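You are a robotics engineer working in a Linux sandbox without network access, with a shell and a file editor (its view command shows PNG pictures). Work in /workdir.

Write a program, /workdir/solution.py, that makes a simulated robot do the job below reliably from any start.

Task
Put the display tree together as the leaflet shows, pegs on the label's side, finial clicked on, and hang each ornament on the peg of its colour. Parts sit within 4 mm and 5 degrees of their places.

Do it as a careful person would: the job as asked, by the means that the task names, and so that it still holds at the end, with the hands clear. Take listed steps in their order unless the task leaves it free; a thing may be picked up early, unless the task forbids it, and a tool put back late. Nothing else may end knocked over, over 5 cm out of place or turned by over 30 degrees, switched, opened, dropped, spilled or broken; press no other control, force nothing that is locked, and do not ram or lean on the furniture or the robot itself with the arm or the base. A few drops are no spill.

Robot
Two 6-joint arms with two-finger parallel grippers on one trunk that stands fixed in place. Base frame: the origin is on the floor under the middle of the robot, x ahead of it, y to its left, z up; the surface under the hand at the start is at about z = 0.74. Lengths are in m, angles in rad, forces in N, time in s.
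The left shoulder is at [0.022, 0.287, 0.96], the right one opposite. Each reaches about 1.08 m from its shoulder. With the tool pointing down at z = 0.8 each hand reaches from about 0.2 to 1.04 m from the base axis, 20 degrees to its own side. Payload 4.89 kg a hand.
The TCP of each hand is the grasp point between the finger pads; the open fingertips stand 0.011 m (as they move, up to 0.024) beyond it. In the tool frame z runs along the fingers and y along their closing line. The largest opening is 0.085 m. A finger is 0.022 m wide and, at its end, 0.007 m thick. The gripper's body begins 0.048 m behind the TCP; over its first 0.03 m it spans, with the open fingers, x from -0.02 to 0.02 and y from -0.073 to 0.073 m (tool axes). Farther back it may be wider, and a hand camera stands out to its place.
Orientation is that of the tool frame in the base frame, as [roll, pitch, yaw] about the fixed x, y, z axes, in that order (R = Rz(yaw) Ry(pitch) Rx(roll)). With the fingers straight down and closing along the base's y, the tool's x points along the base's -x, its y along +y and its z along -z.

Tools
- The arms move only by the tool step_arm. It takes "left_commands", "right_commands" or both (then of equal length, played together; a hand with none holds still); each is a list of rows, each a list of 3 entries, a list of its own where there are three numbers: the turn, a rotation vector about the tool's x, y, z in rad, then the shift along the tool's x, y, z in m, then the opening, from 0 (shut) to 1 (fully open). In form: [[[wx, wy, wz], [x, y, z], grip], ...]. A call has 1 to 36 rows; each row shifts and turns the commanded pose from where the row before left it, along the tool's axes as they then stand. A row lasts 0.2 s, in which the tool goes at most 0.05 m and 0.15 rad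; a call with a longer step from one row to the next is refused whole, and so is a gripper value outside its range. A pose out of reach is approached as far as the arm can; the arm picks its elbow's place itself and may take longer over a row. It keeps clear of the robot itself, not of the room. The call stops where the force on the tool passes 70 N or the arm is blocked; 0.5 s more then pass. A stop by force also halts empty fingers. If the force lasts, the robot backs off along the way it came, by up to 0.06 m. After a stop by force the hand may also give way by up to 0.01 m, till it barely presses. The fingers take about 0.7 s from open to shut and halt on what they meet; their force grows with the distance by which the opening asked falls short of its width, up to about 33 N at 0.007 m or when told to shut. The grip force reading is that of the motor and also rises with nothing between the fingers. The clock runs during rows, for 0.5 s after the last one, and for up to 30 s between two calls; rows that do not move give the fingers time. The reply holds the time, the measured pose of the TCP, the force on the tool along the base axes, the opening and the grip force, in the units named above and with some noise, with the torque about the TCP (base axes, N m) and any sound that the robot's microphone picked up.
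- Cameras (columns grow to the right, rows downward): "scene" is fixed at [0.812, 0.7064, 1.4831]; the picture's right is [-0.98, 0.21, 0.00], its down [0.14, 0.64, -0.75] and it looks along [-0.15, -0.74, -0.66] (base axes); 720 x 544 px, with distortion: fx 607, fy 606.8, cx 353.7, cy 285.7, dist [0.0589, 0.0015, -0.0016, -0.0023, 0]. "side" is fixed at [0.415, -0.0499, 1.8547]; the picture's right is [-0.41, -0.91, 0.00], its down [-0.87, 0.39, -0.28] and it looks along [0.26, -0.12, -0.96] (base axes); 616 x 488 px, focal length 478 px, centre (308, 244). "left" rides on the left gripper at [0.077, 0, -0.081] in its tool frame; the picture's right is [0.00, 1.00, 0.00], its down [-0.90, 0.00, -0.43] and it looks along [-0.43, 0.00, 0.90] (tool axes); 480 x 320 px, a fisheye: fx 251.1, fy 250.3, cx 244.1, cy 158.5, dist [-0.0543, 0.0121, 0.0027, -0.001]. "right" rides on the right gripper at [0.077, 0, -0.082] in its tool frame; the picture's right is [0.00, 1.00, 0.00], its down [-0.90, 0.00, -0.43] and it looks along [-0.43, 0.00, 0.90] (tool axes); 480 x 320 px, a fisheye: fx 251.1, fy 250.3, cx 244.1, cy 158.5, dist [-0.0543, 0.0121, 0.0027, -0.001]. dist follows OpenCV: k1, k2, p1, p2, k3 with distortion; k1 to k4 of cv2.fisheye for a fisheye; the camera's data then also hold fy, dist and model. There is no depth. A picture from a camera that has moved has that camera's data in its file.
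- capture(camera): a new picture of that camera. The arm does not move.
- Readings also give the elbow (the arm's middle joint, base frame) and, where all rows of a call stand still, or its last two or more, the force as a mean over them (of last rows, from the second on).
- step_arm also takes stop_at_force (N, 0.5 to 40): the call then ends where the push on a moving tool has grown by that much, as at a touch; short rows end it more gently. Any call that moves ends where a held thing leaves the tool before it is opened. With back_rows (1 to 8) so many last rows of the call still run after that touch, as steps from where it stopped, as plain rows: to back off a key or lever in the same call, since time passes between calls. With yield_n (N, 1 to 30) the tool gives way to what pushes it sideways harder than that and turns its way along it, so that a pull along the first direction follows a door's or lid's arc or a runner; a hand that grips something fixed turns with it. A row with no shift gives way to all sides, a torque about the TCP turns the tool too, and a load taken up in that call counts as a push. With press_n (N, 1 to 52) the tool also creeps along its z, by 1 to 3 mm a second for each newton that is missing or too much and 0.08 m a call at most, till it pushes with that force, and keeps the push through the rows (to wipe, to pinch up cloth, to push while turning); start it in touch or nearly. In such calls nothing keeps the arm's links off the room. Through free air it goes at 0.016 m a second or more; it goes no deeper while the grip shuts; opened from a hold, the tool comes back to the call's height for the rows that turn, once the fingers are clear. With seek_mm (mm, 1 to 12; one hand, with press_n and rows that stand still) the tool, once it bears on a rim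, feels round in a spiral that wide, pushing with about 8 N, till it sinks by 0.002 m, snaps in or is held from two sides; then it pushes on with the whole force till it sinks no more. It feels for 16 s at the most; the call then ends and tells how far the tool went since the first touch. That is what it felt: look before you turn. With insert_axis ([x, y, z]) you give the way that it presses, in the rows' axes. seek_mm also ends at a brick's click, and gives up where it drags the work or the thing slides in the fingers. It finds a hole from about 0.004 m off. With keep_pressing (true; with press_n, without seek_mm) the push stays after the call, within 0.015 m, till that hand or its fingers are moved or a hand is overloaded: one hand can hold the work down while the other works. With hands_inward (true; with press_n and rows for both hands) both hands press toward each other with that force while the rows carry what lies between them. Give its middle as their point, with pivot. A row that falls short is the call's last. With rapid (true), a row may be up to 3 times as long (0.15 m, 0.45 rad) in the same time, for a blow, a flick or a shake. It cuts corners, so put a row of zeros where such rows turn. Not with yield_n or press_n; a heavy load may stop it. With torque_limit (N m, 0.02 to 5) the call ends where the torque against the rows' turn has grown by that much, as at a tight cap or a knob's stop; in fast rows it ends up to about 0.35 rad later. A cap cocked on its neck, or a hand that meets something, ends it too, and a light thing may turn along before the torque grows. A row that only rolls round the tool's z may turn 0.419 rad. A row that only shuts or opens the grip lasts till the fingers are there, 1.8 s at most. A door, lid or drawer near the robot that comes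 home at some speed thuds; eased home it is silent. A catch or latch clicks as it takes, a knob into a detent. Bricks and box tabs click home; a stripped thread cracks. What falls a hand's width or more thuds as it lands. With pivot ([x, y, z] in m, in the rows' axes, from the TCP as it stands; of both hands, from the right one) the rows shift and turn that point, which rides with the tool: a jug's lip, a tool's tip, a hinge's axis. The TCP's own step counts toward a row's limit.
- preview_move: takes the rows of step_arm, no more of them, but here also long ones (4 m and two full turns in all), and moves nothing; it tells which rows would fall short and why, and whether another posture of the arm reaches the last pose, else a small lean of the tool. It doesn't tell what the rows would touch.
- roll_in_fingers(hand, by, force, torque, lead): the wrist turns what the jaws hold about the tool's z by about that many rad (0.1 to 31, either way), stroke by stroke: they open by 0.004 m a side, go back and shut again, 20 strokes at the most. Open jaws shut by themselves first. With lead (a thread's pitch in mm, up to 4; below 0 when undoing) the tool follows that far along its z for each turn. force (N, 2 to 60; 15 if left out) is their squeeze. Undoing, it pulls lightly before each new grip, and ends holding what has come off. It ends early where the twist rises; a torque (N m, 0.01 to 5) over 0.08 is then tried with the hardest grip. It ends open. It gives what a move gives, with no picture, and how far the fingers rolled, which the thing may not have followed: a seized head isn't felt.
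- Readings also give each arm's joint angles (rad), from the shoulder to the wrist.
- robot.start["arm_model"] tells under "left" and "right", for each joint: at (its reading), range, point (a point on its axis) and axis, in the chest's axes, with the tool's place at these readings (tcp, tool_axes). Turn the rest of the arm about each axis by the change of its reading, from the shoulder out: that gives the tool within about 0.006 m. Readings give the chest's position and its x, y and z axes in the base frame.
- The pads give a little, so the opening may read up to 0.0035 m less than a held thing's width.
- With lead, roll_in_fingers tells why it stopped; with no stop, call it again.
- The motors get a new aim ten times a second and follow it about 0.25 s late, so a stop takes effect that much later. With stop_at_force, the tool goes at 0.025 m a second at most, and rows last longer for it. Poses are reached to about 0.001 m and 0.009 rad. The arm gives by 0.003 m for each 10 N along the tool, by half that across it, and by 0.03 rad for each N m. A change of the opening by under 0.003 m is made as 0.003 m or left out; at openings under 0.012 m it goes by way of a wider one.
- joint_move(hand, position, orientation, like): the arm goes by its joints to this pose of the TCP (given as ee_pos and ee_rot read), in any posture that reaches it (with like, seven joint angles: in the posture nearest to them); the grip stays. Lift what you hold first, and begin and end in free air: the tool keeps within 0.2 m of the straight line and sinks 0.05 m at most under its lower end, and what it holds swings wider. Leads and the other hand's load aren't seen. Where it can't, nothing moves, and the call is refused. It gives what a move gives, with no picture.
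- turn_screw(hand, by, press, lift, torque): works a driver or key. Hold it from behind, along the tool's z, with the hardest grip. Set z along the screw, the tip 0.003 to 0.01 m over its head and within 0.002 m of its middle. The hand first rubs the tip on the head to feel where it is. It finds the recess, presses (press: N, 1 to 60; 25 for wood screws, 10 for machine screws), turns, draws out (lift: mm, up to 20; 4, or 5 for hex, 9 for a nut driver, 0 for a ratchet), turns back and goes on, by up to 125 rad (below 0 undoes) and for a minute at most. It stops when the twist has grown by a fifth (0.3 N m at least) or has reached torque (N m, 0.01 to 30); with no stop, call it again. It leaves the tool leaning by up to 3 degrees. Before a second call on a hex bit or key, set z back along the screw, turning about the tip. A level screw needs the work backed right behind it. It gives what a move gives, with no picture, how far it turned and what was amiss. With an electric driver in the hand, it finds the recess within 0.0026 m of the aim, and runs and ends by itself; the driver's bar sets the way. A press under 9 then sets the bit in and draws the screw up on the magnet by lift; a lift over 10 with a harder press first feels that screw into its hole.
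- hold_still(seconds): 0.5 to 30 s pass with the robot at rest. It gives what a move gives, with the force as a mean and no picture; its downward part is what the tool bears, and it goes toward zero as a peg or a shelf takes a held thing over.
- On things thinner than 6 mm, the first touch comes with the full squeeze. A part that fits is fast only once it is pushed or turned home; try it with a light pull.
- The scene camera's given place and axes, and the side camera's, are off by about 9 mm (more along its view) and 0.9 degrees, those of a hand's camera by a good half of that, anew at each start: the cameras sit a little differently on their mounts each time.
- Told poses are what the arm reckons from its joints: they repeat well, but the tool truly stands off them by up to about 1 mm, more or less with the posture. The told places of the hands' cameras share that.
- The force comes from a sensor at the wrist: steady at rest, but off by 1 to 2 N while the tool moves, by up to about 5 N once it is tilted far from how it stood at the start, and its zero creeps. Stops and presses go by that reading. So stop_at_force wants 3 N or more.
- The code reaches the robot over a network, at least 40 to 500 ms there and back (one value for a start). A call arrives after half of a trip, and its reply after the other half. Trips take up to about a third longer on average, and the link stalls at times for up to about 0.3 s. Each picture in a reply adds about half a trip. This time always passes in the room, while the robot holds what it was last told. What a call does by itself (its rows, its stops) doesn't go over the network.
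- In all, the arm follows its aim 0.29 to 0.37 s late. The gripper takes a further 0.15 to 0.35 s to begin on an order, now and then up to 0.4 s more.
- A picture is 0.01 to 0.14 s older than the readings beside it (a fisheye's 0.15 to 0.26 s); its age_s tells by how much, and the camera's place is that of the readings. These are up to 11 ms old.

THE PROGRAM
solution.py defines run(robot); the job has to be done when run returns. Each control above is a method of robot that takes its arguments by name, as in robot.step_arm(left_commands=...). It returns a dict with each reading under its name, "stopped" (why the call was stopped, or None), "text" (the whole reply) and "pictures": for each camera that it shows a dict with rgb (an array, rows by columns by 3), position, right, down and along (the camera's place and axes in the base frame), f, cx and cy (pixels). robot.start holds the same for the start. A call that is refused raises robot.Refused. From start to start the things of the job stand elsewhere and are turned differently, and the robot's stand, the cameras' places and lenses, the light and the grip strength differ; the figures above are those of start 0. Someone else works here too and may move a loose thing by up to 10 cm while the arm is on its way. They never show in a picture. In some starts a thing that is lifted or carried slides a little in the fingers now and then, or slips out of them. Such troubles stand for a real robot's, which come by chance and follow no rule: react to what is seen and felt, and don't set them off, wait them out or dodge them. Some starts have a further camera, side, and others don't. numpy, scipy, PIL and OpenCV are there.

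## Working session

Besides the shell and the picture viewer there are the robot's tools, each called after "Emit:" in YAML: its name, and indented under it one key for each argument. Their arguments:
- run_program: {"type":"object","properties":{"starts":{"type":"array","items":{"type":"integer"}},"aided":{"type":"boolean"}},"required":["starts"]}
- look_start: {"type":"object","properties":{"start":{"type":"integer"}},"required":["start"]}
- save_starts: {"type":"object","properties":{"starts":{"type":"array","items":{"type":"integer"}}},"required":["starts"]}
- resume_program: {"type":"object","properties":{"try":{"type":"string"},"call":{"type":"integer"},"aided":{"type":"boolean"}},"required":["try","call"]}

Start 0 reads:
time: 0.0
left_ee_pos: [0.5418, 0.1442, 1.0922]
left_ee_rot: [-3.141, 0.0, -3.14]
left_wrist_force: [0.0, 0.0, 0.0]
left_torque: [0.0, 0.0, 0.0]
left_gripper_width: 0.0853
left_gripper_force: 0.0
left_joint angles: [0.276, 0.117, 0.0, 1.576, 1.695, 1.571, 0.278]
left_elbow: [0.106, 0.4, 1.3821]
right_ee_pos: [0.5648, -0.3541, 1.0835]
right_ee_rot: [-3.141, 0.002, 3.141]
right_wrist_force: [0.0, 0.0, 0.0]
right_torque: [0.0, 0.0, 0.0]
right_gripper_width: 0.0853
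right_gripper_force: 0.0
right_joint angles: [-0.138, 0.007, 0.0, 1.716, 1.724, 1.571, -0.136]
right_elbow: [0.064, -0.413, 1.385]
chest position: [-0.0003, 0.0001, 0.9599]
chest axes: [[1.0, 0.0004, 0.0], [-0.0004, 1.0, 0.0], [0.0, 0.0, 1.0]]
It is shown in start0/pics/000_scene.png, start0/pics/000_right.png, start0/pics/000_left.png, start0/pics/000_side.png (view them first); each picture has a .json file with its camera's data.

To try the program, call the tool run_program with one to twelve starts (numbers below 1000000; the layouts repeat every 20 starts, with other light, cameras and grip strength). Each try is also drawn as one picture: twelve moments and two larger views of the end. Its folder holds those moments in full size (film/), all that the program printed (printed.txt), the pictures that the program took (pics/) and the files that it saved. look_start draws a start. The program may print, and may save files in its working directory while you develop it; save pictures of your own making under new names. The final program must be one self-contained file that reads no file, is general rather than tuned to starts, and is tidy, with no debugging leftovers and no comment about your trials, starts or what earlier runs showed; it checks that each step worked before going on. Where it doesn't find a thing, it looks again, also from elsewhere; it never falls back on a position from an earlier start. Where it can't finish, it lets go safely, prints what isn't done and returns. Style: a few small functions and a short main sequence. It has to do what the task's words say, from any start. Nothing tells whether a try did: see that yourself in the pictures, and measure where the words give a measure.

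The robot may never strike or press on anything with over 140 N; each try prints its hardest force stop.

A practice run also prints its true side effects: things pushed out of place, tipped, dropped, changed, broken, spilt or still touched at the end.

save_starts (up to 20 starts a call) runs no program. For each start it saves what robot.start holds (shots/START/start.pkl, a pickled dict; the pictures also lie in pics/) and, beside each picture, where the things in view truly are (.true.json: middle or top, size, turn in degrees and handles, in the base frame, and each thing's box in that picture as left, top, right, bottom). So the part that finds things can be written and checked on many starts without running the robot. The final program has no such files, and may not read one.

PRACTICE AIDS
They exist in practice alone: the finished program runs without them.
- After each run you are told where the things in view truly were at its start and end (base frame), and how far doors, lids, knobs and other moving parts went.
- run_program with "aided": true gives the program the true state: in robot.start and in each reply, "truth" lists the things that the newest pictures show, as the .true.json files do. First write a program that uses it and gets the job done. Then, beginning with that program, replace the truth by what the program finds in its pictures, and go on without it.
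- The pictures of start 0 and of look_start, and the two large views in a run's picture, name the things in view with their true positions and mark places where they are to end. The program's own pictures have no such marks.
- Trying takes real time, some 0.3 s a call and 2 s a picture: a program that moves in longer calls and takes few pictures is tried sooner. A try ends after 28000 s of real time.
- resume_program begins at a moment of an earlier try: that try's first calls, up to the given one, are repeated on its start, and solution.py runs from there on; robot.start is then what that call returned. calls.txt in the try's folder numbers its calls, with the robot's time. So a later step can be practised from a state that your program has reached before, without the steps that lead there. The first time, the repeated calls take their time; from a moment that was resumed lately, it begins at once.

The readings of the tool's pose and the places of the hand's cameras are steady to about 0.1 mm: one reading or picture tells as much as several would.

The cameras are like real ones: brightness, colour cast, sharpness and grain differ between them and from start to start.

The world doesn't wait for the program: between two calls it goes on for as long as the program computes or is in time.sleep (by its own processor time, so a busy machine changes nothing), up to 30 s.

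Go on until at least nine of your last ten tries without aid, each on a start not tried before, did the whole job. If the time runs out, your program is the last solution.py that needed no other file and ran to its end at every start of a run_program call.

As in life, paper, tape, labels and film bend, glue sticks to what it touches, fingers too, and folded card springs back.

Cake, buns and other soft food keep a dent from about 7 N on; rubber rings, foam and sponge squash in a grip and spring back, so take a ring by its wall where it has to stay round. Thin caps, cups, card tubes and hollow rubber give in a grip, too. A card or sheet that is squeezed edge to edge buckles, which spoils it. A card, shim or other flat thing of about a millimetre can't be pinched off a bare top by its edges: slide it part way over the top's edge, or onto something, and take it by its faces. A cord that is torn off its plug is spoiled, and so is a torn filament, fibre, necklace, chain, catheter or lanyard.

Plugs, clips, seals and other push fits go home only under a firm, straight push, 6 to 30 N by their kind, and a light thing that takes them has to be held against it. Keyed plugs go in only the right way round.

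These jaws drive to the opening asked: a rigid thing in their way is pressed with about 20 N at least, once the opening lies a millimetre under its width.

```bash
cd /workdir; ls -laR . | head -60; for f in start0/pics/*.json; do echo $f; cat $f; echo; done; nproc; free -g; python3 -c "import cv2, scipy, numpy, sys; print(cv2.__version__, scipy.__version__, numpy.__version__, sys.version)"; pip list 2>/dev/null
```

```text
.:
total 16
drwxr-xr-x  4 agent agent 4096 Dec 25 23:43 .
drwxr-xr-x 22 root  root  4096 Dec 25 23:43 ..
drwxr-xr-x  2 agent agent 4096 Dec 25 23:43 pics
drwxr-xr-x  3 agent agent 4096 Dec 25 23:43 start0

./pics:
total 8
drwxr-xr-x 2 agent agent 4096 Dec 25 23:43 .
drwxr-xr-x 4 agent agent 4096 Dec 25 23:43 ..

./start0:
total 12
drwxr-xr-x 3 agent agent 4096 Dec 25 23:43 .
drwxr-xr-x 4 agent agent 4096 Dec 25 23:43 ..
drwxr-xr-x 2 agent agent 4096 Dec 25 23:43 pics

./start0/pics:
total 1528
drwxr-xr-x 2 agent agent   4096 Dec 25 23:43 .
drwxr-xr-x 3 agent agent   4096 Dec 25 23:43 ..
-rw-r--r-- 1 agent agent    271 Jan  1  1970 000_left.json
-rw-r--r-- 1 agent agent 265950 Jan  1  1970 000_left.png
-rw-r--r-- 1 agent agent    270 Jan  1  1970 000_right.json
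-rw-r--r-- 1 agent agent 231975 Jan  1  1970 000_right.png
-rw-r--r-- 1 agent agent    276 Jan  1  1970 000_scene.json
-rw-r--r-- 1 agent agent 558302 Jan  1  1970 000_scene.png
-rw-r--r-- 1 agent agent    199 Jan  1  1970 000_side.json
-rw-r--r-- 1 agent agent 475541 Jan  1  1970 000_side.png
start0/pics/000_left.json
{"position": [0.464, 0.1438, 1.1731], "right": [-0.0018, 1.0, -0.0002], "down": [0.9021, 0.0017, 0.4315], "along": [0.4315, 0.0006, -0.9021], "f": 251.1, "cx": 244.1, "cy": 158.5, "fy": 250.3, "dist": [-0.0543, 0.0121, 0.0027, -0.001], "model": "fisheye", "age_s": 0.197}
start0/pics/000_right.json
{"position": [0.4885, -0.3546, 1.165], "right": [-0.0008, 1.0, -0.0005], "down": [0.9021, 0.0009, 0.4316], "along": [0.4316, -0.0, -0.9021], "f": 251.1, "cx": 244.1, "cy": 158.5, "fy": 250.3, "dist": [-0.0543, 0.0121, 0.0027, -0.001], "model": "fisheye", "age_s": 0.203}
start0/pics/000_scene.json
{"position": [0.812, 0.7064, 1.4831], "right": [-0.9786, 0.2057, 0.0], "down": [0.1354, 0.6443, -0.7527], "along": [-0.1548, -0.7366, -0.6584], "f": 607.0, "cx": 353.7, "cy": 285.7, "fy": 606.8, "dist": [0.0589, 0.0015, -0.0016, -0.0023, 0], "model": "radial", "age_s": 0.049}
start0/pics/000_side.json
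{"position": [0.415, -0.0499, 1.8547], "right": [-0.4118, -0.9113, 0.0], "down": [-0.8738, 0.3949, -0.2837], "along": [0.2585, -0.1168, -0.9589], "f": 478.3, "cx": 308.0, "cy": 244.0, "age_s": 0.053}
2
               total        used        free      shared  buff/cache   available
Mem:               3           0           3           0           0           3
Swap:              0           0           0
4.12.0 1.16.1 2.3.5 3.13.15 (main, Aug  5 2026, 12:25:43) [GCC 15.3.0]
```

View /workdir/start0/pics/000_scene.png

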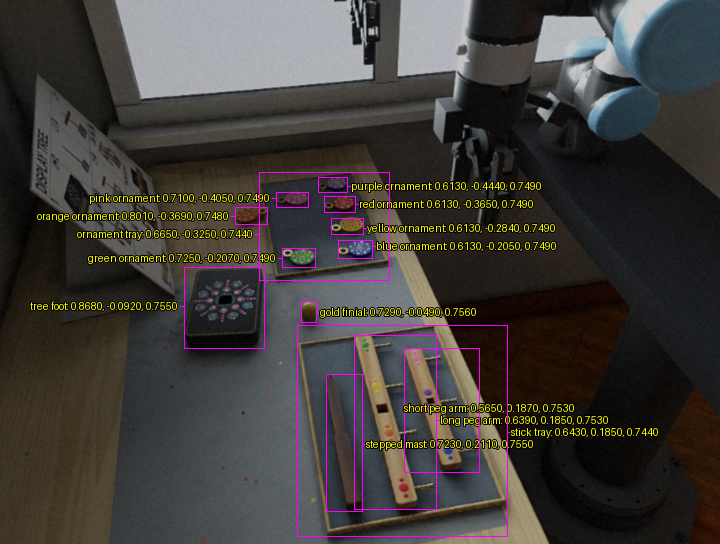

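View /workdir/start0/pics/000_side.png

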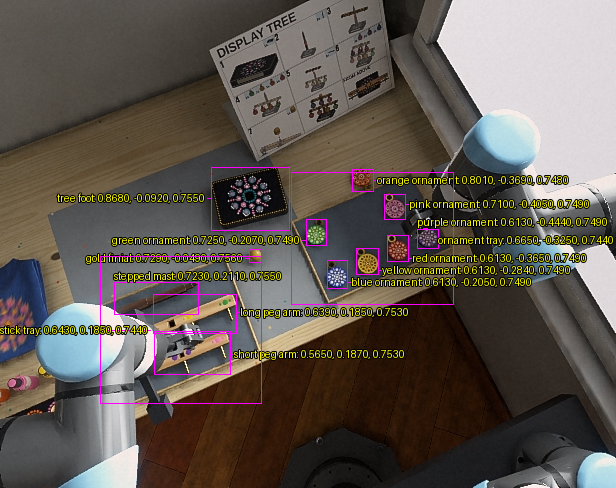

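View /workdir/start0/pics/000_left.png

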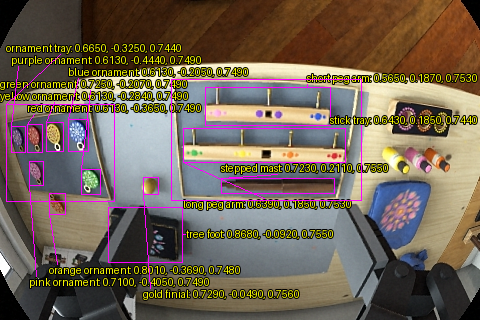

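View /workdir/start0/pics/000_right.png

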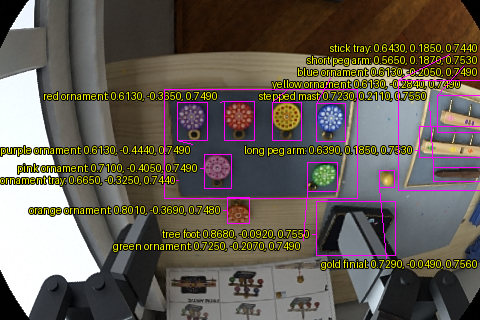

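Emit:
save_starts:
  starts: [0,1,2,3,4,5,6,7,8,9,10,11,12,13,14,15,16,17,18,19]

```text
shots/0: start.pkl, pics/000_scene.true.json, pics/000_right.true.json, pics/000_left.true.json, pics/000_side.true.json
shots/1: start.pkl, pics/000_scene.true.json, pics/000_right.true.json, pics/000_left.true.json, pics/000_side.true.json
shots/2: start.pkl, pics/000_scene.true.json, pics/000_right.true.json, pics/000_left.true.json, pics/000_side.true.json
shots/3: start.pkl, pics/000_scene.true.json, pics/000_right.true.json, pics/000_left.true.json, pics/000_side.true.json
shots/4: start.pkl, pics/000_scene.true.json, pics/000_right.true.json, pics/000_left.true.json, pics/000_side.true.json
shots/5: start.pkl, pics/000_scene.true.json, pics/000_right.true.json, pics/000_left.true.json, pics/000_side.true.json
shots/6: start.pkl, pics/000_scene.true.json, pics/000_right.true.json, pics/000_left.true.json, pics/000_side.true.json
shots/7: start.pkl, pics/000_scene.true.json, pics/000_right.true.json, pics/000_left.true.json, pics/000_side.true.json
shots/8: start.pkl, pics/000_scene.true.json, pics/000_right.true.json, pics/000_left.true.json, pics/000_side.true.json
shots/9: start.pkl, pics/000_scene.true.json, pics/000_right.true.json, pics/000_left.true.json, pics/000_side.true.json
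shots/10: start.pkl, pics/000_scene.true.json, pics/000_right.true.json, pics/000_left.true.json, pics/000_side.true.json
shots/11: start.pkl, pics/000_scene.true.json, pics/000_right.true.json, pics/000_left.true.json, pics/000_side.true.json
shots/12: start.pkl, pics/000_scene.true.json, pics/000_right.true.json, pics/000_left.true.json, pics/000_side.true.json
shots/13: start.pkl, pics/000_scene.true.json, pics/000_right.true.json, pics/000_left.true.json, pics/000_side.true.json
shots/14: start.pkl, pics/000_scene.true.json, pics/000_right.true.json, pics/000_left.true.json, pics/000_side.true.json
shots/15: start.pkl, pics/000_scene.true.json, pics/000_right.true.json, pics/000_left.true.json, pics/000_side.true.json
shots/16: start.pkl, pics/000_scene.true.json, pics/000_right.true.json, pics/000_left.true.json, pics/000_side.true.json
shots/17: start.pkl, pics/000_scene.true.json, pics/000_right.true.json, pics/000_left.true.json, pics/000_side.true.json
shots/18: start.pkl, pics/000_scene.true.json, pics/000_right.true.json, pics/000_left.true.json, pics/000_side.true.json
shots/19: start.pkl, pics/000_scene.true.json, pics/000_right.true.json, pics/000_left.true.json, pics/000_side.true.json
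```

Emit:
look_start:
  start: 1

```text
time: 0.0
left_ee_pos: [0.6169, 0.1521, 1.0635]
left_ee_rot: [3.142, 0.0, 3.141]
left_wrist_force: [0.0, 0.0, 0.0]
left_torque: [0.0, 0.0, 0.0]
left_gripper_width: 0.0851
left_gripper_force: 0.1
left_joint angles: [0.23, 0.278, 0.0, 1.456, 1.733, 1.571, 0.23]
left_elbow: [0.1721, 0.3869, 1.369]
right_ee_pos: [0.5685, -0.3394, 1.0249]
right_ee_rot: [-3.141, 0.002, 3.142]
right_wrist_force: [0.0, 0.0, 0.0]
right_torque: [0.0, 0.0, 0.0]
right_gripper_width: 0.0851
right_gripper_force: 0.0
right_joint angles: [-0.106, 0.054, 0.0, 1.822, 1.876, 1.571, -0.106]
right_elbow: [0.0841, -0.415, 1.3839]
chest position: [-0.0001, -0.0, 0.96]
chest axes: [[1.0, 0.0004, 0.0], [-0.0004, 1.0, 0.0], [0.0, 0.0, 1.0]]
pictures: runs/002_start1/pics/000_scene.png, runs/002_start1/pics/000_right.png, runs/002_start1/pics/000_left.png, runs/002_start1/pics/000_side.png
```

```bash
cd /workdir; ls shots/0 shots/0/pics; cat shots/0/pics/000_scene.true.json; echo; python3 -c "
import pickle
d=pickle.load(open('shots/0/start.pkl','rb'))
for k,v in d.items():
    if k=='pictures':
        for c,p in v.items(): print(c,{a:(b if a!='rgb' else b.shape) for a,b in p.items()})
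    else: print(k,v)
"
```

```text
shots/0:
pics
start.pkl

shots/0/pics:
000_left.json
000_left.png
000_left.true.json
000_right.json
000_right.png
000_right.true.json
000_scene.json
000_scene.png
000_scene.true.json
000_side.json
000_side.png
000_side.true.json
{"time_s": 0.0, "things": [{"name": "tree foot", "centre": [0.868, -0.092, 0.755], "size": [0.17, 0.12, 0.03], "yaw": 81.0, "tilt": 0, "foot_top_z": [0.74, 0.77], "box": [184, 267, 264, 348]}, {"name": "stepped mast", "centre": [0.723, 0.211, 0.755], "size": [0.02, 0.02, 0.223], "yaw": -92.0, "tilt": 90, "foot_top_z": [0.745, 0.765], "box": [326, 374, 362, 511]}, {"name": "red ornament", "centre": [0.613, -0.365, 0.749], "size": [0.048, 0.067, 0.009], "yaw": -90.0, "tilt": 0, "foot_top_z": [0.745, 0.754], "box": [324, 196, 355, 212]}, {"name": "orange ornament", "centre": [0.801, -0.369, 0.748], "size": [0.048, 0.067, 0.009], "yaw": 97.0, "tilt": 6, "foot_top_z": [0.74, 0.757], "box": [235, 207, 267, 224]}, {"name": "yellow ornament", "centre": [0.613, -0.284, 0.749], "size": [0.048, 0.067, 0.009], "yaw": -86.0, "tilt": 0, "foot_top_z": [0.745, 0.754], "box": [331, 218, 363, 234]}, {"name": "green ornament", "centre": [0.725, -0.207, 0.749], "size": [0.048, 0.067, 0.009], "yaw": -127.0, "tilt": 0, "foot_top_z": [0.745, 0.754], "box": [282, 248, 315, 267]}, {"name": "long peg arm", "centre": [0.639, 0.185, 0.753], "size": [0.3, 0.059, 0.016], "yaw": -92.0, "tilt": 0, "foot_top_z": [0.745, 0.761], "box": [354, 335, 436, 509]}, {"name": "blue ornament", "centre": [0.613, -0.205, 0.749], "size": [0.048, 0.067, 0.009], "yaw": -91.0, "tilt": 0, "foot_top_z": [0.745, 0.754], "box": [338, 240, 372, 258]}, {"name": "purple ornament", "centre": [0.613, -0.444, 0.749], "size": [0.048, 0.067, 0.009], "yaw": -86.0, "tilt":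 0, "foot_top_z": [0.745, 0.754], "box": [318, 177, 347, 192]}, {"name": "pink ornament", "centre": [0.71, -0.405, 0.749], "size": [0.048, 0.067, 0.009], "yaw": -94.0, "tilt": 0, "foot_top_z": [0.745, 0.754], "box": [276, 192, 308, 207]}, {"name": "short peg arm", "centre": [0.565, 0.187, 0.753], "size": [0.214, 0.059, 0.016], "yaw": -92.0, "tilt": 0, "foot_top_z": [0.745, 0.761], "box": [404, 348, 479, 472]}, {"name": "gold finial", "centre": [0.729, -0.049, 0.756], "size": [0.029, 0.029, 0.031], "yaw": -126.0, "tilt": 0, "foot_top_z": [0.74, 0.771], "box": [301, 301, 316, 322]}, {"name": "ornament tray", "centre": [0.665, -0.325, 0.744], "size": [0.33, 0.22, 0.009], "yaw": -90.0, "tilt": 0, "foot_top_z": [0.74, 0.749], "box": [259, 172, 389, 280]}, {"name": "stick tray", "centre": [0.643, 0.185, 0.744], "size": [0.33, 0.24, 0.009], "yaw": -92.0, "tilt": 0, "foot_top_z": [0.74, 0.749], "box": [297, 325, 507, 536]}]}
stopped None
text time: 0.0
left_ee_pos: [0.5418, 0.1442, 1.0922]
left_ee_rot: [-3.141, 0.0, -3.14]
left_wrist_force: [0.0, 0.0, 0.0]
left_torque: [0.0, 0.0, 0.0]
left_gripper_width: 0.0853
left_gripper_force: 0.0
left_joint angles: [0.276, 0.117, 0.0, 1.576, 1.695, 1.571, 0.278]
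left_elbow: [0.106, 0.4, 1.3821]
right_ee_pos: [0.5648, -0.3541, 1.0835]
right_ee_rot: [-3.141, 0.002, 3.141]
right_wrist_force: [0.0, 0.0, 0.0]
right_torque: [0.0, 0.0, 0.0]
right_gripper_width: 0.0853
right_gripper_force: 0.0
right_joint angles: [-0.138, 0.007, 0.0, 1.716, 1.724, 1.571, -0.136]
right_elbow: [0.064, -0.413, 1.385]
chest position: [-0.0003, 0.0001, 0.9599]
chest axes: [[1.0, 0.0004, 0.0], [-0.0004, 1.0, 0.0], [0.0, 0.0, 1.0]]
time 0.0
left_ee_pos [0.5418, 0.1442, 1.0922]
left_ee_rot [-3.141, 0.0, -3.14]
left_wrist_force [0.0, 0.0, 0.0]
left_torque [0.0, 0.0, 0.0]
left_gripper_width 0.0853
left_gripper_force 0.0
left_joint angles [0.276, 0.117, 0.0, 1.576, 1.695, 1.571, 0.278]
left_elbow [0.106, 0.4, 1.3821]
right_ee_pos [0.5648, -0.3541, 1.0835]
right_ee_rot [-3.141, 0.002, 3.141]
right_wrist_force [0.0, 0.0, 0.0]
right_torque [0.0, 0.0, 0.0]
right_gripper_width 0.0853
right_gripper_force 0.0
right_joint angles [-0.138, 0.007, 0.0, 1.716, 1.724, 1.571, -0.136]
right_elbow [0.064, -0.413, 1.385]
chest position [-0.0003, 0.0001, 0.9599]
chest axes [[1.0, 0.0004, 0.0], [-0.0004, 1.0, 0.0], [0.0, 0.0, 1.0]]
scene {'position': array([0.812 , 0.7064, 1.4831]), 'right': array([-0.9786,  0.2057,  0.    ]), 'down': array([ 0.1354,  0.6443, -0.7527]), 'along': array([-0.1548, -0.7366, -0.6584]), 'f': 607.0, 'cx': 353.7, 'cy': 285.7, 'fy': 606.8, 'dist': array([ 0.0589,  0.0015, -0.0016, -0.0023,  0.    ]), 'model': 'radial', 'age_s': 0.049, 'rgb': (544, 720, 3)}
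right {'position': array([ 0.4885, -0.3546,  1.165 ]), 'right': array([-8.e-04,  1.e+00, -5.e-04]), 'down': array([9.021e-01, 9.000e-04, 4.316e-01]), 'along': array([ 0.4316, -0.    , -0.9021]), 'f': 251.1, 'cx': 244.1, 'cy': 158.5, 'fy': 250.3, 'dist': array([-0.0543,  0.0121,  0.0027, -0.001 ]), 'model': 'fisheye', 'age_s': 0.203, 'rgb': (320, 480, 3)}
left {'position': array([0.464 , 0.1438, 1.1731]), 'right': array([-1.8e-03,  1.0e+00, -2.0e-04]), 'down': array([0.9021, 0.0017, 0.4315]), 'along': array([ 4.315e-01,  6.000e-04, -9.021e-01]), 'f': 251.1, 'cx': 244.1, 'cy': 158.5, 'fy': 250.3, 'dist': array([-0.0543,  0.0121,  0.0027, -0.001 ]), 'model': 'fisheye', 'age_s': 0.197, 'rgb': (320, 480, 3)}
side {'position': array([ 0.415 , -0.0499,  1.8547]), 'right': array([-0.4118, -0.9113,  0.    ]), 'down': array([-0.8738,  0.3949, -0.2837]), 'along': array([ 0.2585, -0.1168, -0.9589]), 'f': 478.3, 'cx': 308.0, 'cy': 244.0, 'age_s': 0.053, 'rgb': (488, 616, 3)}
arm_model {'left': {'at': [0.27663, 0.11746, 0.0, 1.57586, 1.69384, 1.57062, 0.27716], 'range': [[-2.96706, 2.96706], [-1.65806, 1.95477], [0.0, 0.0], [0.03491, 2.86234], [-1.15192, 4.76475], [-2.96706, 2.96706], [-3.05433, 3.05433]], 'point': [[0.06, 0.42, 0.0], [0.0223, 0.2872, 0.0], [0.0223, 0.2872, 0.0], [0.106, 0.3997, 0.4221], [0.4803, 0.2934, 0.3741], [0.4456, 0.1712, 0.3741], [0.5418, 0.1439, 0.2742]], 'axis': [[0.0, 0.0, -1.0], [0.2731, 0.962, 0.0], [0.0, 0.0, 0.0], [0.2731, 0.962, 0.0], [-0.2731, -0.962, 0.0], [0.962, -0.2731, 0.0006], [-0.0005, 0.0003, 1.0]], 'slides': [False, False, False, False, False, False, False], 'tcp': [0.5419, 0.1438, 0.1322], 'tool_axes': [[-1.0, -0.0006, -0.0005], [-0.0006, 1.0, -0.0003], [0.0005, -0.0003, -1.0]]}, 'right': {'at': [-0.13718, 0.00768, 0.0, 1.71514, 1.72386, 1.57115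, -0.13701], 'range': [[-2.96706, 2.96706], [-1.65806, 1.95477], [0.0, 0.0], [0.03491, 2.86234], [-1.15192, 4.76475], [-2.96706, 2.96706], [-3.05433, 3.05433]], 'point': [[0.06, -0.42, 0.0], [0.0789, -0.2833, 0.0], [0.0789, -0.2833, 0.0], [0.0642, -0.4135, 0.425], [0.448, -0.4665, 0.3656], [0.4654, -0.3407, 0.3656], [0.5646, -0.3544, 0.2657]], 'axis': [[0.0, 0.0, 1.0], [0.1367, 0.9906, 0.0], [0.0, 0.0, 0.0], [0.1367, 0.9906, 0.0], [-0.1367, -0.9906, 0.0], [-0.9906, 0.1367, -0.001], [0.0009, -0.0004, -1.0]], 'slides': [False, False, False, False, False, False, False], 'tcp': [0.5647, -0.3544, 0.1236], 'tool_axes': [[-1.0, 0.0001, -0.0009], [0.0001, 1.0, -0.0004], [0.0009, -0.0004, -1.0]]}}
```

View /workdir/runs/002_start1/pics/000_side.png

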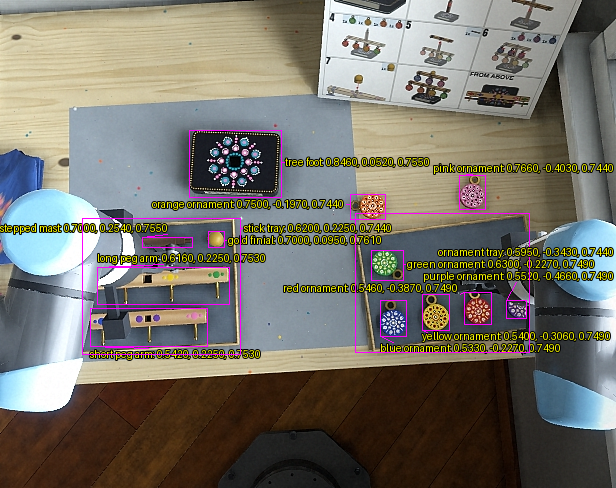

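View /workdir/runs/002_start1/pics/000_scene.png

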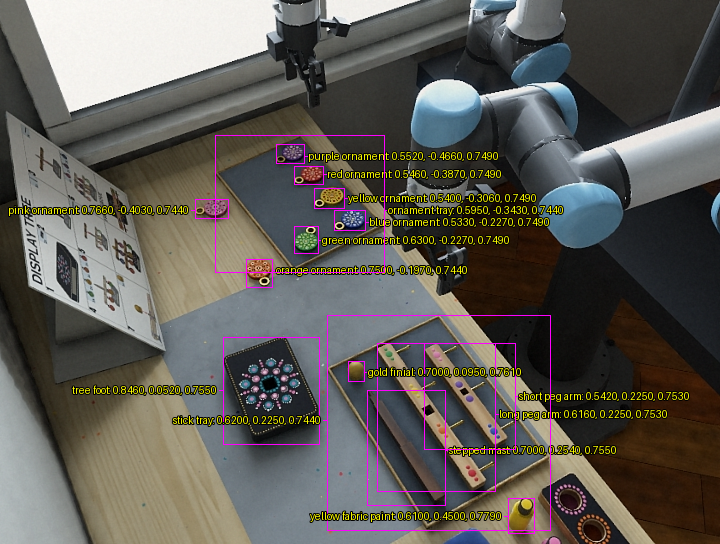

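```bash
cd /workdir; mkdir -p dev view; cat > dev/overview.py <<'E'
import json,pickle,numpy as np,cv2,glob
for s in range(20):
    th={}
    for f in glob.glob(f'shots/{s}/pics/*.true.json'):
        for t in json.load(open(f))['things']: th[t['name']]=t
    d=pickle.load(open(f'shots/{s}/start.pkl','rb'))
    print('---',s,list(d['pictures']),d['left_ee_pos'],d['right_ee_pos'])
    for n in sorted(th):
        t=th[n]; print('   ',n,t.get('centre'),t['size'],t['yaw'],t['tilt'],t['foot_top_z'], {k:v for k,v in t.items() if k not in('name','centre','size','yaw','tilt','foot_top_z','box')} or '')
for cam in ['scene','side','left','right']:
  for part in range(2 if cam in('scene','side') else 1):
    ims=[]
    rng=range(part*10,part*10+10) if cam in('scene','side') else range(20)
    for s in rng:
        d=pickle.load(open(f'shots/{s}/start.pkl','rb'))
        im=d['pictures'][cam]['rgb'][...,::-1].copy() if cam in d['pictures'] else np.zeros((10,10,3),np.uint8)
        im=cv2.resize(im,(480,360) if cam in('scene','side') else (480,320),interpolation=cv2.INTER_AREA); cv2.putText(im,str(s),(5,25),0,1,(0,255,0),2); ims.append(im)
    while len(ims)%4: ims.append(ims[0]*0)
    cv2.imwrite(f'view/all_{cam}{part}.png',np.vstack([np.hstack(ims[i:i+4]) for i in range(0,len(ims),4)]))
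E
python3 dev/overview.py > view/layouts.txt; head -90 view/layouts.txt; grep -- --- view/layouts.txt
```

```text
--- 0 ['scene', 'right', 'left', 'side'] [0.5418, 0.1442, 1.0922] [0.5648, -0.3541, 1.0835]
    blue ornament [0.613, -0.205, 0.749] [0.048, 0.067, 0.009] -91.0 0 [0.745, 0.754] 
    gold finial [0.729, -0.049, 0.756] [0.029, 0.029, 0.031] -126.0 0 [0.74, 0.771] 
    green ornament [0.725, -0.207, 0.749] [0.048, 0.067, 0.009] -127.0 0 [0.745, 0.754] 
    long peg arm [0.639, 0.185, 0.753] [0.3, 0.059, 0.016] -92.0 0 [0.745, 0.761] 
    orange ornament [0.801, -0.369, 0.748] [0.048, 0.067, 0.009] 97.0 6 [0.74, 0.757] 
    ornament tray [0.665, -0.325, 0.744] [0.33, 0.22, 0.009] -90.0 0 [0.74, 0.749] 
    pink ornament [0.71, -0.405, 0.749] [0.048, 0.067, 0.009] -94.0 0 [0.745, 0.754] 
    purple ornament [0.613, -0.444, 0.749] [0.048, 0.067, 0.009] -86.0 0 [0.745, 0.754] 
    red ornament [0.613, -0.365, 0.749] [0.048, 0.067, 0.009] -90.0 0 [0.745, 0.754] 
    short peg arm [0.565, 0.187, 0.753] [0.214, 0.059, 0.016] -92.0 0 [0.745, 0.761] 
    stepped mast [0.723, 0.211, 0.755] [0.02, 0.02, 0.223] -92.0 90 [0.745, 0.765] 
    stick tray [0.643, 0.185, 0.744] [0.33, 0.24, 0.009] -92.0 0 [0.74, 0.749] 
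    tree foot [0.868, -0.092, 0.755] [0.17, 0.12, 0.03] 81.0 0 [0.74, 0.77] 
    yellow ornament [0.613, -0.284, 0.749] [0.048, 0.067, 0.009] -86.0 0 [0.745, 0.754] 
--- 1 ['scene', 'right', 'left', 'side'] [0.6169, 0.1521, 1.0635] [0.5685, -0.3394, 1.0249]
    blue ornament [0.533, -0.227, 0.749] [0.048, 0.067, 0.009] -87.0 0 [0.745, 0.754] 
    gold finial [0.7, 0.095, 0.761] [0.029, 0.029, 0.031] 90.0 0 [0.745, 0.776] 
    green ornament [0.63, -0.227, 0.749] [0.048, 0.067, 0.009] 136.0 0 [0.745, 0.754] 
    long peg arm [0.616, 0.225, 0.753] [0.3, 0.059, 0.016] -90.0 0 [0.745, 0.761] 
    orange ornament [0.75, -0.197, 0.744] [0.048, 0.067, 0.009] -5.0 0 [0.74, 0.749] 
    ornament tray [0.595, -0.343, 0.744] [0.33, 0.22, 0.009] -86.0 0 [0.74, 0.749] 
    pink ornament [0.766, -0.403, 0.744] [0.048, 0.067, 0.009] -105.0 0 [0.74, 0.749] 
    purple ornament [0.552, -0.466, 0.749] [0.048, 0.067, 0.009] -82.0 0 [0.745, 0.754] 
    red ornament [0.546, -0.387, 0.749] [0.048, 0.067, 0.009] -86.0 0 [0.745, 0.754] 
    short peg arm [0.542, 0.225, 0.753] [0.214, 0.059, 0.016] -90.0 0 [0.745, 0.761] 
    stepped mast [0.7, 0.254, 0.755] [0.02, 0.02, 0.223] -90.0 90 [0.745, 0.765] 
    stick tray [0.62, 0.225, 0.744] [0.33, 0.24, 0.009] -90.0 0 [0.74, 0.749] 
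    tree foot [0.846, 0.052, 0.755] [0.17, 0.12, 0.03] -96.0 0 [0.74, 0.77] 
    yellow fabric paint [0.61, 0.45, 0.779] [0.03, 0.03, 0.078] -60.0 0 [0.74, 0.818] 
    yellow ornament [0.54, -0.306, 0.749] [0.048, 0.067, 0.009] -82.0 0 [0.745, 0.754] 
--- 2 ['scene', 'right', 'left', 'side'] [0.5518, 0.0986, 0.9886] [0.656, -0.4437, 1.0706]
    blue ornament [0.56, -0.195, 0.749] [0.048, 0.067, 0.009] -91.0 0 [0.745, 0.754] 
    gold finial [0.66, -0.111, 0.756] [0.029, 0.029, 0.031] -98.0 0 [0.74, 0.771] 
    green ornament [0.657, -0.235, 0.749] [0.048, 0.067, 0.009] -92.0 0 [0.745, 0.754] 
    long peg arm [0.614, 0.221, 0.753] [0.3, 0.059, 0.016] -88.0 0 [0.745, 0.761] 
    orange ornament [0.745, -0.277, 0.748] [0.048, 0.067, 0.009] 141.0 7 [0.739, 0.757] 
    ornament tray [0.612, -0.315, 0.744] [0.33, 0.22, 0.009] -90.0 0 [0.74, 0.749] 
    pink ornament [0.661, -0.456, 0.75] [0.048, 0.067, 0.009] -147.0 2 [0.745, 0.756] 
    purple ornament [0.561, -0.434, 0.749] [0.048, 0.067, 0.009] -86.0 0 [0.745, 0.754] 
    red ornament [0.56, -0.355, 0.749] [0.048, 0.067, 0.009] -90.0 0 [0.745, 0.754] 
    short peg arm [0.54, 0.219, 0.753] [0.214, 0.059, 0.016] -88.0 0 [0.745, 0.761] 
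    stepped mast [0.696, 0.252, 0.755] [0.02, 0.02, 0.223] -88.0 90 [0.745, 0.765] 
    stick tray [0.617, 0.221, 0.744] [0.33, 0.24, 0.009] -88.0 0 [0.74, 0.749] 
    tree foot [0.804, -0.042, 0.755] [0.17, 0.12, 0.03] 10.0 0 [0.74, 0.77] 
    yellow fabric paint [0.61, 0.45, 0.779] [0.03, 0.03, 0.078] -60.0 0 [0.74, 0.818] 
    yellow ornament [0.56, -0.274, 0.749] [0.048, 0.067, 0.009] -86.0 0 [0.745, 0.754] 
--- 3 ['scene', 'right', 'left', 'side'] [0.6276, 0.1106, 0.9986] [0.6163, -0.3781, 1.0778]
    blue ornament [0.574, -0.218, 0.749] [0.048, 0.067, 0.009] -91.0 0 [0.745, 0.754] 
    gold finial [0.731, -0.062, 0.756] [0.029, 0.029, 0.031] -27.0 0 [0.74, 0.771] 
    green ornament [0.679, -0.247, 0.749] [0.048, 0.067, 0.009] 97.0 0 [0.745, 0.754] 
    long peg arm [0.666, 0.225, 0.753] [0.3, 0.059, 0.016] -90.0 0 [0.745, 0.761] 
    orange ornament [0.807, -0.403, 0.744] [0.048, 0.067, 0.009] 161.0 0 [0.74, 0.749] 
    ornament tray [0.626, -0.338, 0.744] [0.33, 0.22, 0.009] -90.0 0 [0.74, 0.749] 
    pink ornament [0.695, -0.448, 0.749] [0.048, 0.067, 0.009] -178.0 0 [0.745, 0.754] 
    purple ornament [0.574, -0.457, 0.749] [0.048, 0.067, 0.009] -86.0 0 [0.745, 0.754] 
    red ornament [0.574, -0.377, 0.749] [0.048, 0.067, 0.009] -90.0 0 [0.745, 0.754] 
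    short peg arm [0.592, 0.225, 0.753] [0.214, 0.059, 0.016] -90.0 0 [0.745, 0.761] 
    stepped mast [0.75, 0.254, 0.755] [0.02, 0.02, 0.223] -90.0 90 [0.745, 0.765] 
    stick tray [0.67, 0.225, 0.744] [0.33, 0.24, 0.009] -90.0 0 [0.74, 0.749] 
    tree foot [0.866, -0.091, 0.755] [0.17, 0.12, 0.03] 81.0 0 [0.74, 0.77] 
    yellow fabric paint [0.66, 0.45, 0.779] [0.03, 0.03, 0.078] -60.0 0 [0.74, 0.818] 
    yellow ornament [0.574, -0.297, 0.749] [0.048, 0.067, 0.009] -86.0 0 [0.745, 0.754] 
--- 4 ['scene', 'right', 'left', 'side'] [0.5422, 0.1404, 1.0668] [0.5177, -0.3696, 1.0086]
    blue ornament [0.645, -0.283, 0.749] [0.048, 0.067, 0.009] -88.0 0 [0.745, 0.754] 
    gold finial [0.758, -0.044, 0.756] [0.029, 0.029, 0.031] 166.0 0 [0.74, 0.771] 
    green ornament [0.736, -0.287, 0.749] [0.048, 0.067, 0.009] 40.0 0 [0.745, 0.754] 
    long peg arm [0.721, 0.167, 0.753] [0.3, 0.059, 0.016] -89.0 0 [0.745, 0.761] 
    orange ornament [0.756, -0.512, 0.749] [0.048, 0.067, 0.009] 178.0 0 [0.745, 0.754] 
    ornament tray [0.703, -0.4, 0.744] [0.33, 0.22, 0.009] -87.0 0 [0.74, 0.749] 
    pink ornament [0.844, -0.471, 0.748] [0.048, 0.067, 0.009] 120.0 6 [0.739, 0.757] 
    purple ornament [0.657, -0.522, 0.749] [0.048, 0.067, 0.009] -83.0 0 [0.745, 0.754] 
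    red ornament [0.653, -0.443, 0.749] [0.048, 0.067, 0.009] -87.0 0 [0.745, 0.754] 
    short peg arm [0.647, 0.167, 0.753] [0.214, 0.059, 0.016] -89.0 0 [0.745, 0.761] 
    stepped mast [0.804, 0.197, 0.755] [0.02, 0.02, 0.223] -89.0 90 [0.745, 0.765] 
    stick tray [0.724, 0.168, 0.744] [0.33, 0.24, 0.009] -89.0 0 [0.74, 0.749] 
    tree foot [0.868, -0.104, 0.755] [0.17, 0.12, 0.03] -91.0 0 [0.74, 0.77] 
    yellow fabric paint [0.71, 0.4, 0.779] [0.03, 0.03, 0.078] -60.0 0 [0.74, 0.818] 
    yellow ornament [0.649, -0.362, 0.749] [0.048, 0.067, 0.009] -83.0 0 [0.745, 0.754] 
--- 5 ['scene', 'right', 'left', 'side'] [0.649, 0.1373, 1.0323] [0.5523, -0.3447, 1.0191]
    blue ornament [0.663, -0.255, 0.749] [0.048, 0.067, 0.009] -91.0 0 [0.745, 0.754] 
    gold finial [0.775, -0.124, 0.756] [0.029, 0.029, 0.031] -179.0 0 [0.74, 0.771] 
    green ornament [0.858, -0.457, 0.744] [0.048, 0.067, 0.009] -168.0 0 [0.74, 0.749] 
    long peg arm [0.722, 0.159, 0.753] [0.3, 0.059, 0.016] -89.0 0 [0.745, 0.761] 
    orange ornament [0.752, -0.343, 0.749] [0.048, 0.067, 0.009] 66.0 0 [0.745, 0.754] 
    ornament tray [0.715, -0.375, 0.744] [0.33, 0.22, 0.009] -90.0 0 [0.74, 0.749] 
    pink fabric paint [0.71, 0.465, 0.779] [0.03, 0.03, 0.078] -75.0 0 [0.74, 0.818] 
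    pink ornament [0.852, -0.278, 0.748] [0.048, 0.067, 0.009] 118.0 6 [0.739, 0.757] 
    purple ornament [0.663, -0.494, 0.749] [0.048, 0.067, 0.009] -86.0 0 [0.745, 0.754] 
    red ornament [0.663, -0.415, 0.749] [0.048, 0.067, 0.009] -90.0 0 [0.745, 0.754] 
--- 0 ['scene', 'right', 'left', 'side'] [0.5418, 0.1442, 1.0922] [0.5648, -0.3541, 1.0835]
--- 1 ['scene', 'right', 'left', 'side'] [0.6169, 0.1521, 1.0635] [0.5685, -0.3394, 1.0249]
--- 2 ['scene', 'right', 'left', 'side'] [0.5518, 0.0986, 0.9886] [0.656, -0.4437, 1.0706]
--- 3 ['scene', 'right', 'left', 'side'] [0.6276, 0.1106, 0.9986] [0.6163, -0.3781, 1.0778]
--- 4 ['scene', 'right', 'left', 'side'] [0.5422, 0.1404, 1.0668] [0.5177, -0.3696, 1.0086]
--- 5 ['scene', 'right', 'left', 'side'] [0.649, 0.1373, 1.0323] [0.5523, -0.3447, 1.0191]
--- 6 ['scene', 'right', 'left', 'side'] [0.5468, 0.1232, 1.037] [0.5192, -0.3604, 1.0656]
--- 7 ['scene', 'right', 'left', 'side'] [0.6661, 0.232, 1.0433] [0.5499, -0.3678, 1.0438]
--- 8 ['scene', 'right', 'left', 'side'] [0.5537, 0.0863, 1.0329] [0.5821, -0.5103, 1.0537]
--- 9 ['scene', 'right', 'left', 'side'] [0.5516, 0.097, 1.0542] [0.4655, -0.3809, 1.0377]
--- 10 ['scene', 'right', 'left', 'side'] [0.6468, 0.019, 0.9996] [0.4809, -0.3536, 1.0097]
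--- 11 ['scene', 'right', 'left', 'side'] [0.588, 0.1023, 1.0057] [0.6477, -0.3744, 0.998]
--- 12 ['scene', 'right', 'left', 'side'] [0.5452, 0.1299, 1.0694] [0.5476, -0.3204, 1.0751]
--- 13 ['scene', 'right', 'left', 'side'] [0.5502, 0.1058, 1.0633] [0.6211, -0.3755, 1.0062]
--- 14 ['scene', 'right', 'left', 'side'] [0.5454, 0.1295, 1.0752] [0.6143, -0.3797, 1.0675]
--- 15 ['scene', 'right', 'left', 'side'] [0.5436, 0.1373, 1.088] [0.5286, -0.4185, 1.0513]
--- 16 ['scene', 'right', 'left', 'side'] [0.5513, 0.1025, 1.049] [0.6683, -0.3747, 1.0611]
--- 17 ['scene', 'right', 'left', 'side'] [0.5481, 0.1169, 1.0509] [0.56, -0.3354, 1.033]
--- 18 ['scene', 'right', 'left', 'side'] [0.5554, 0.0747, 1.0936] [0.4946, -0.4091, 1.0231]
--- 19 ['scene', 'right', 'left', 'side'] [0.5488, 0.1133, 1.0437] [0.664, -0.3595, 1.0747]
```

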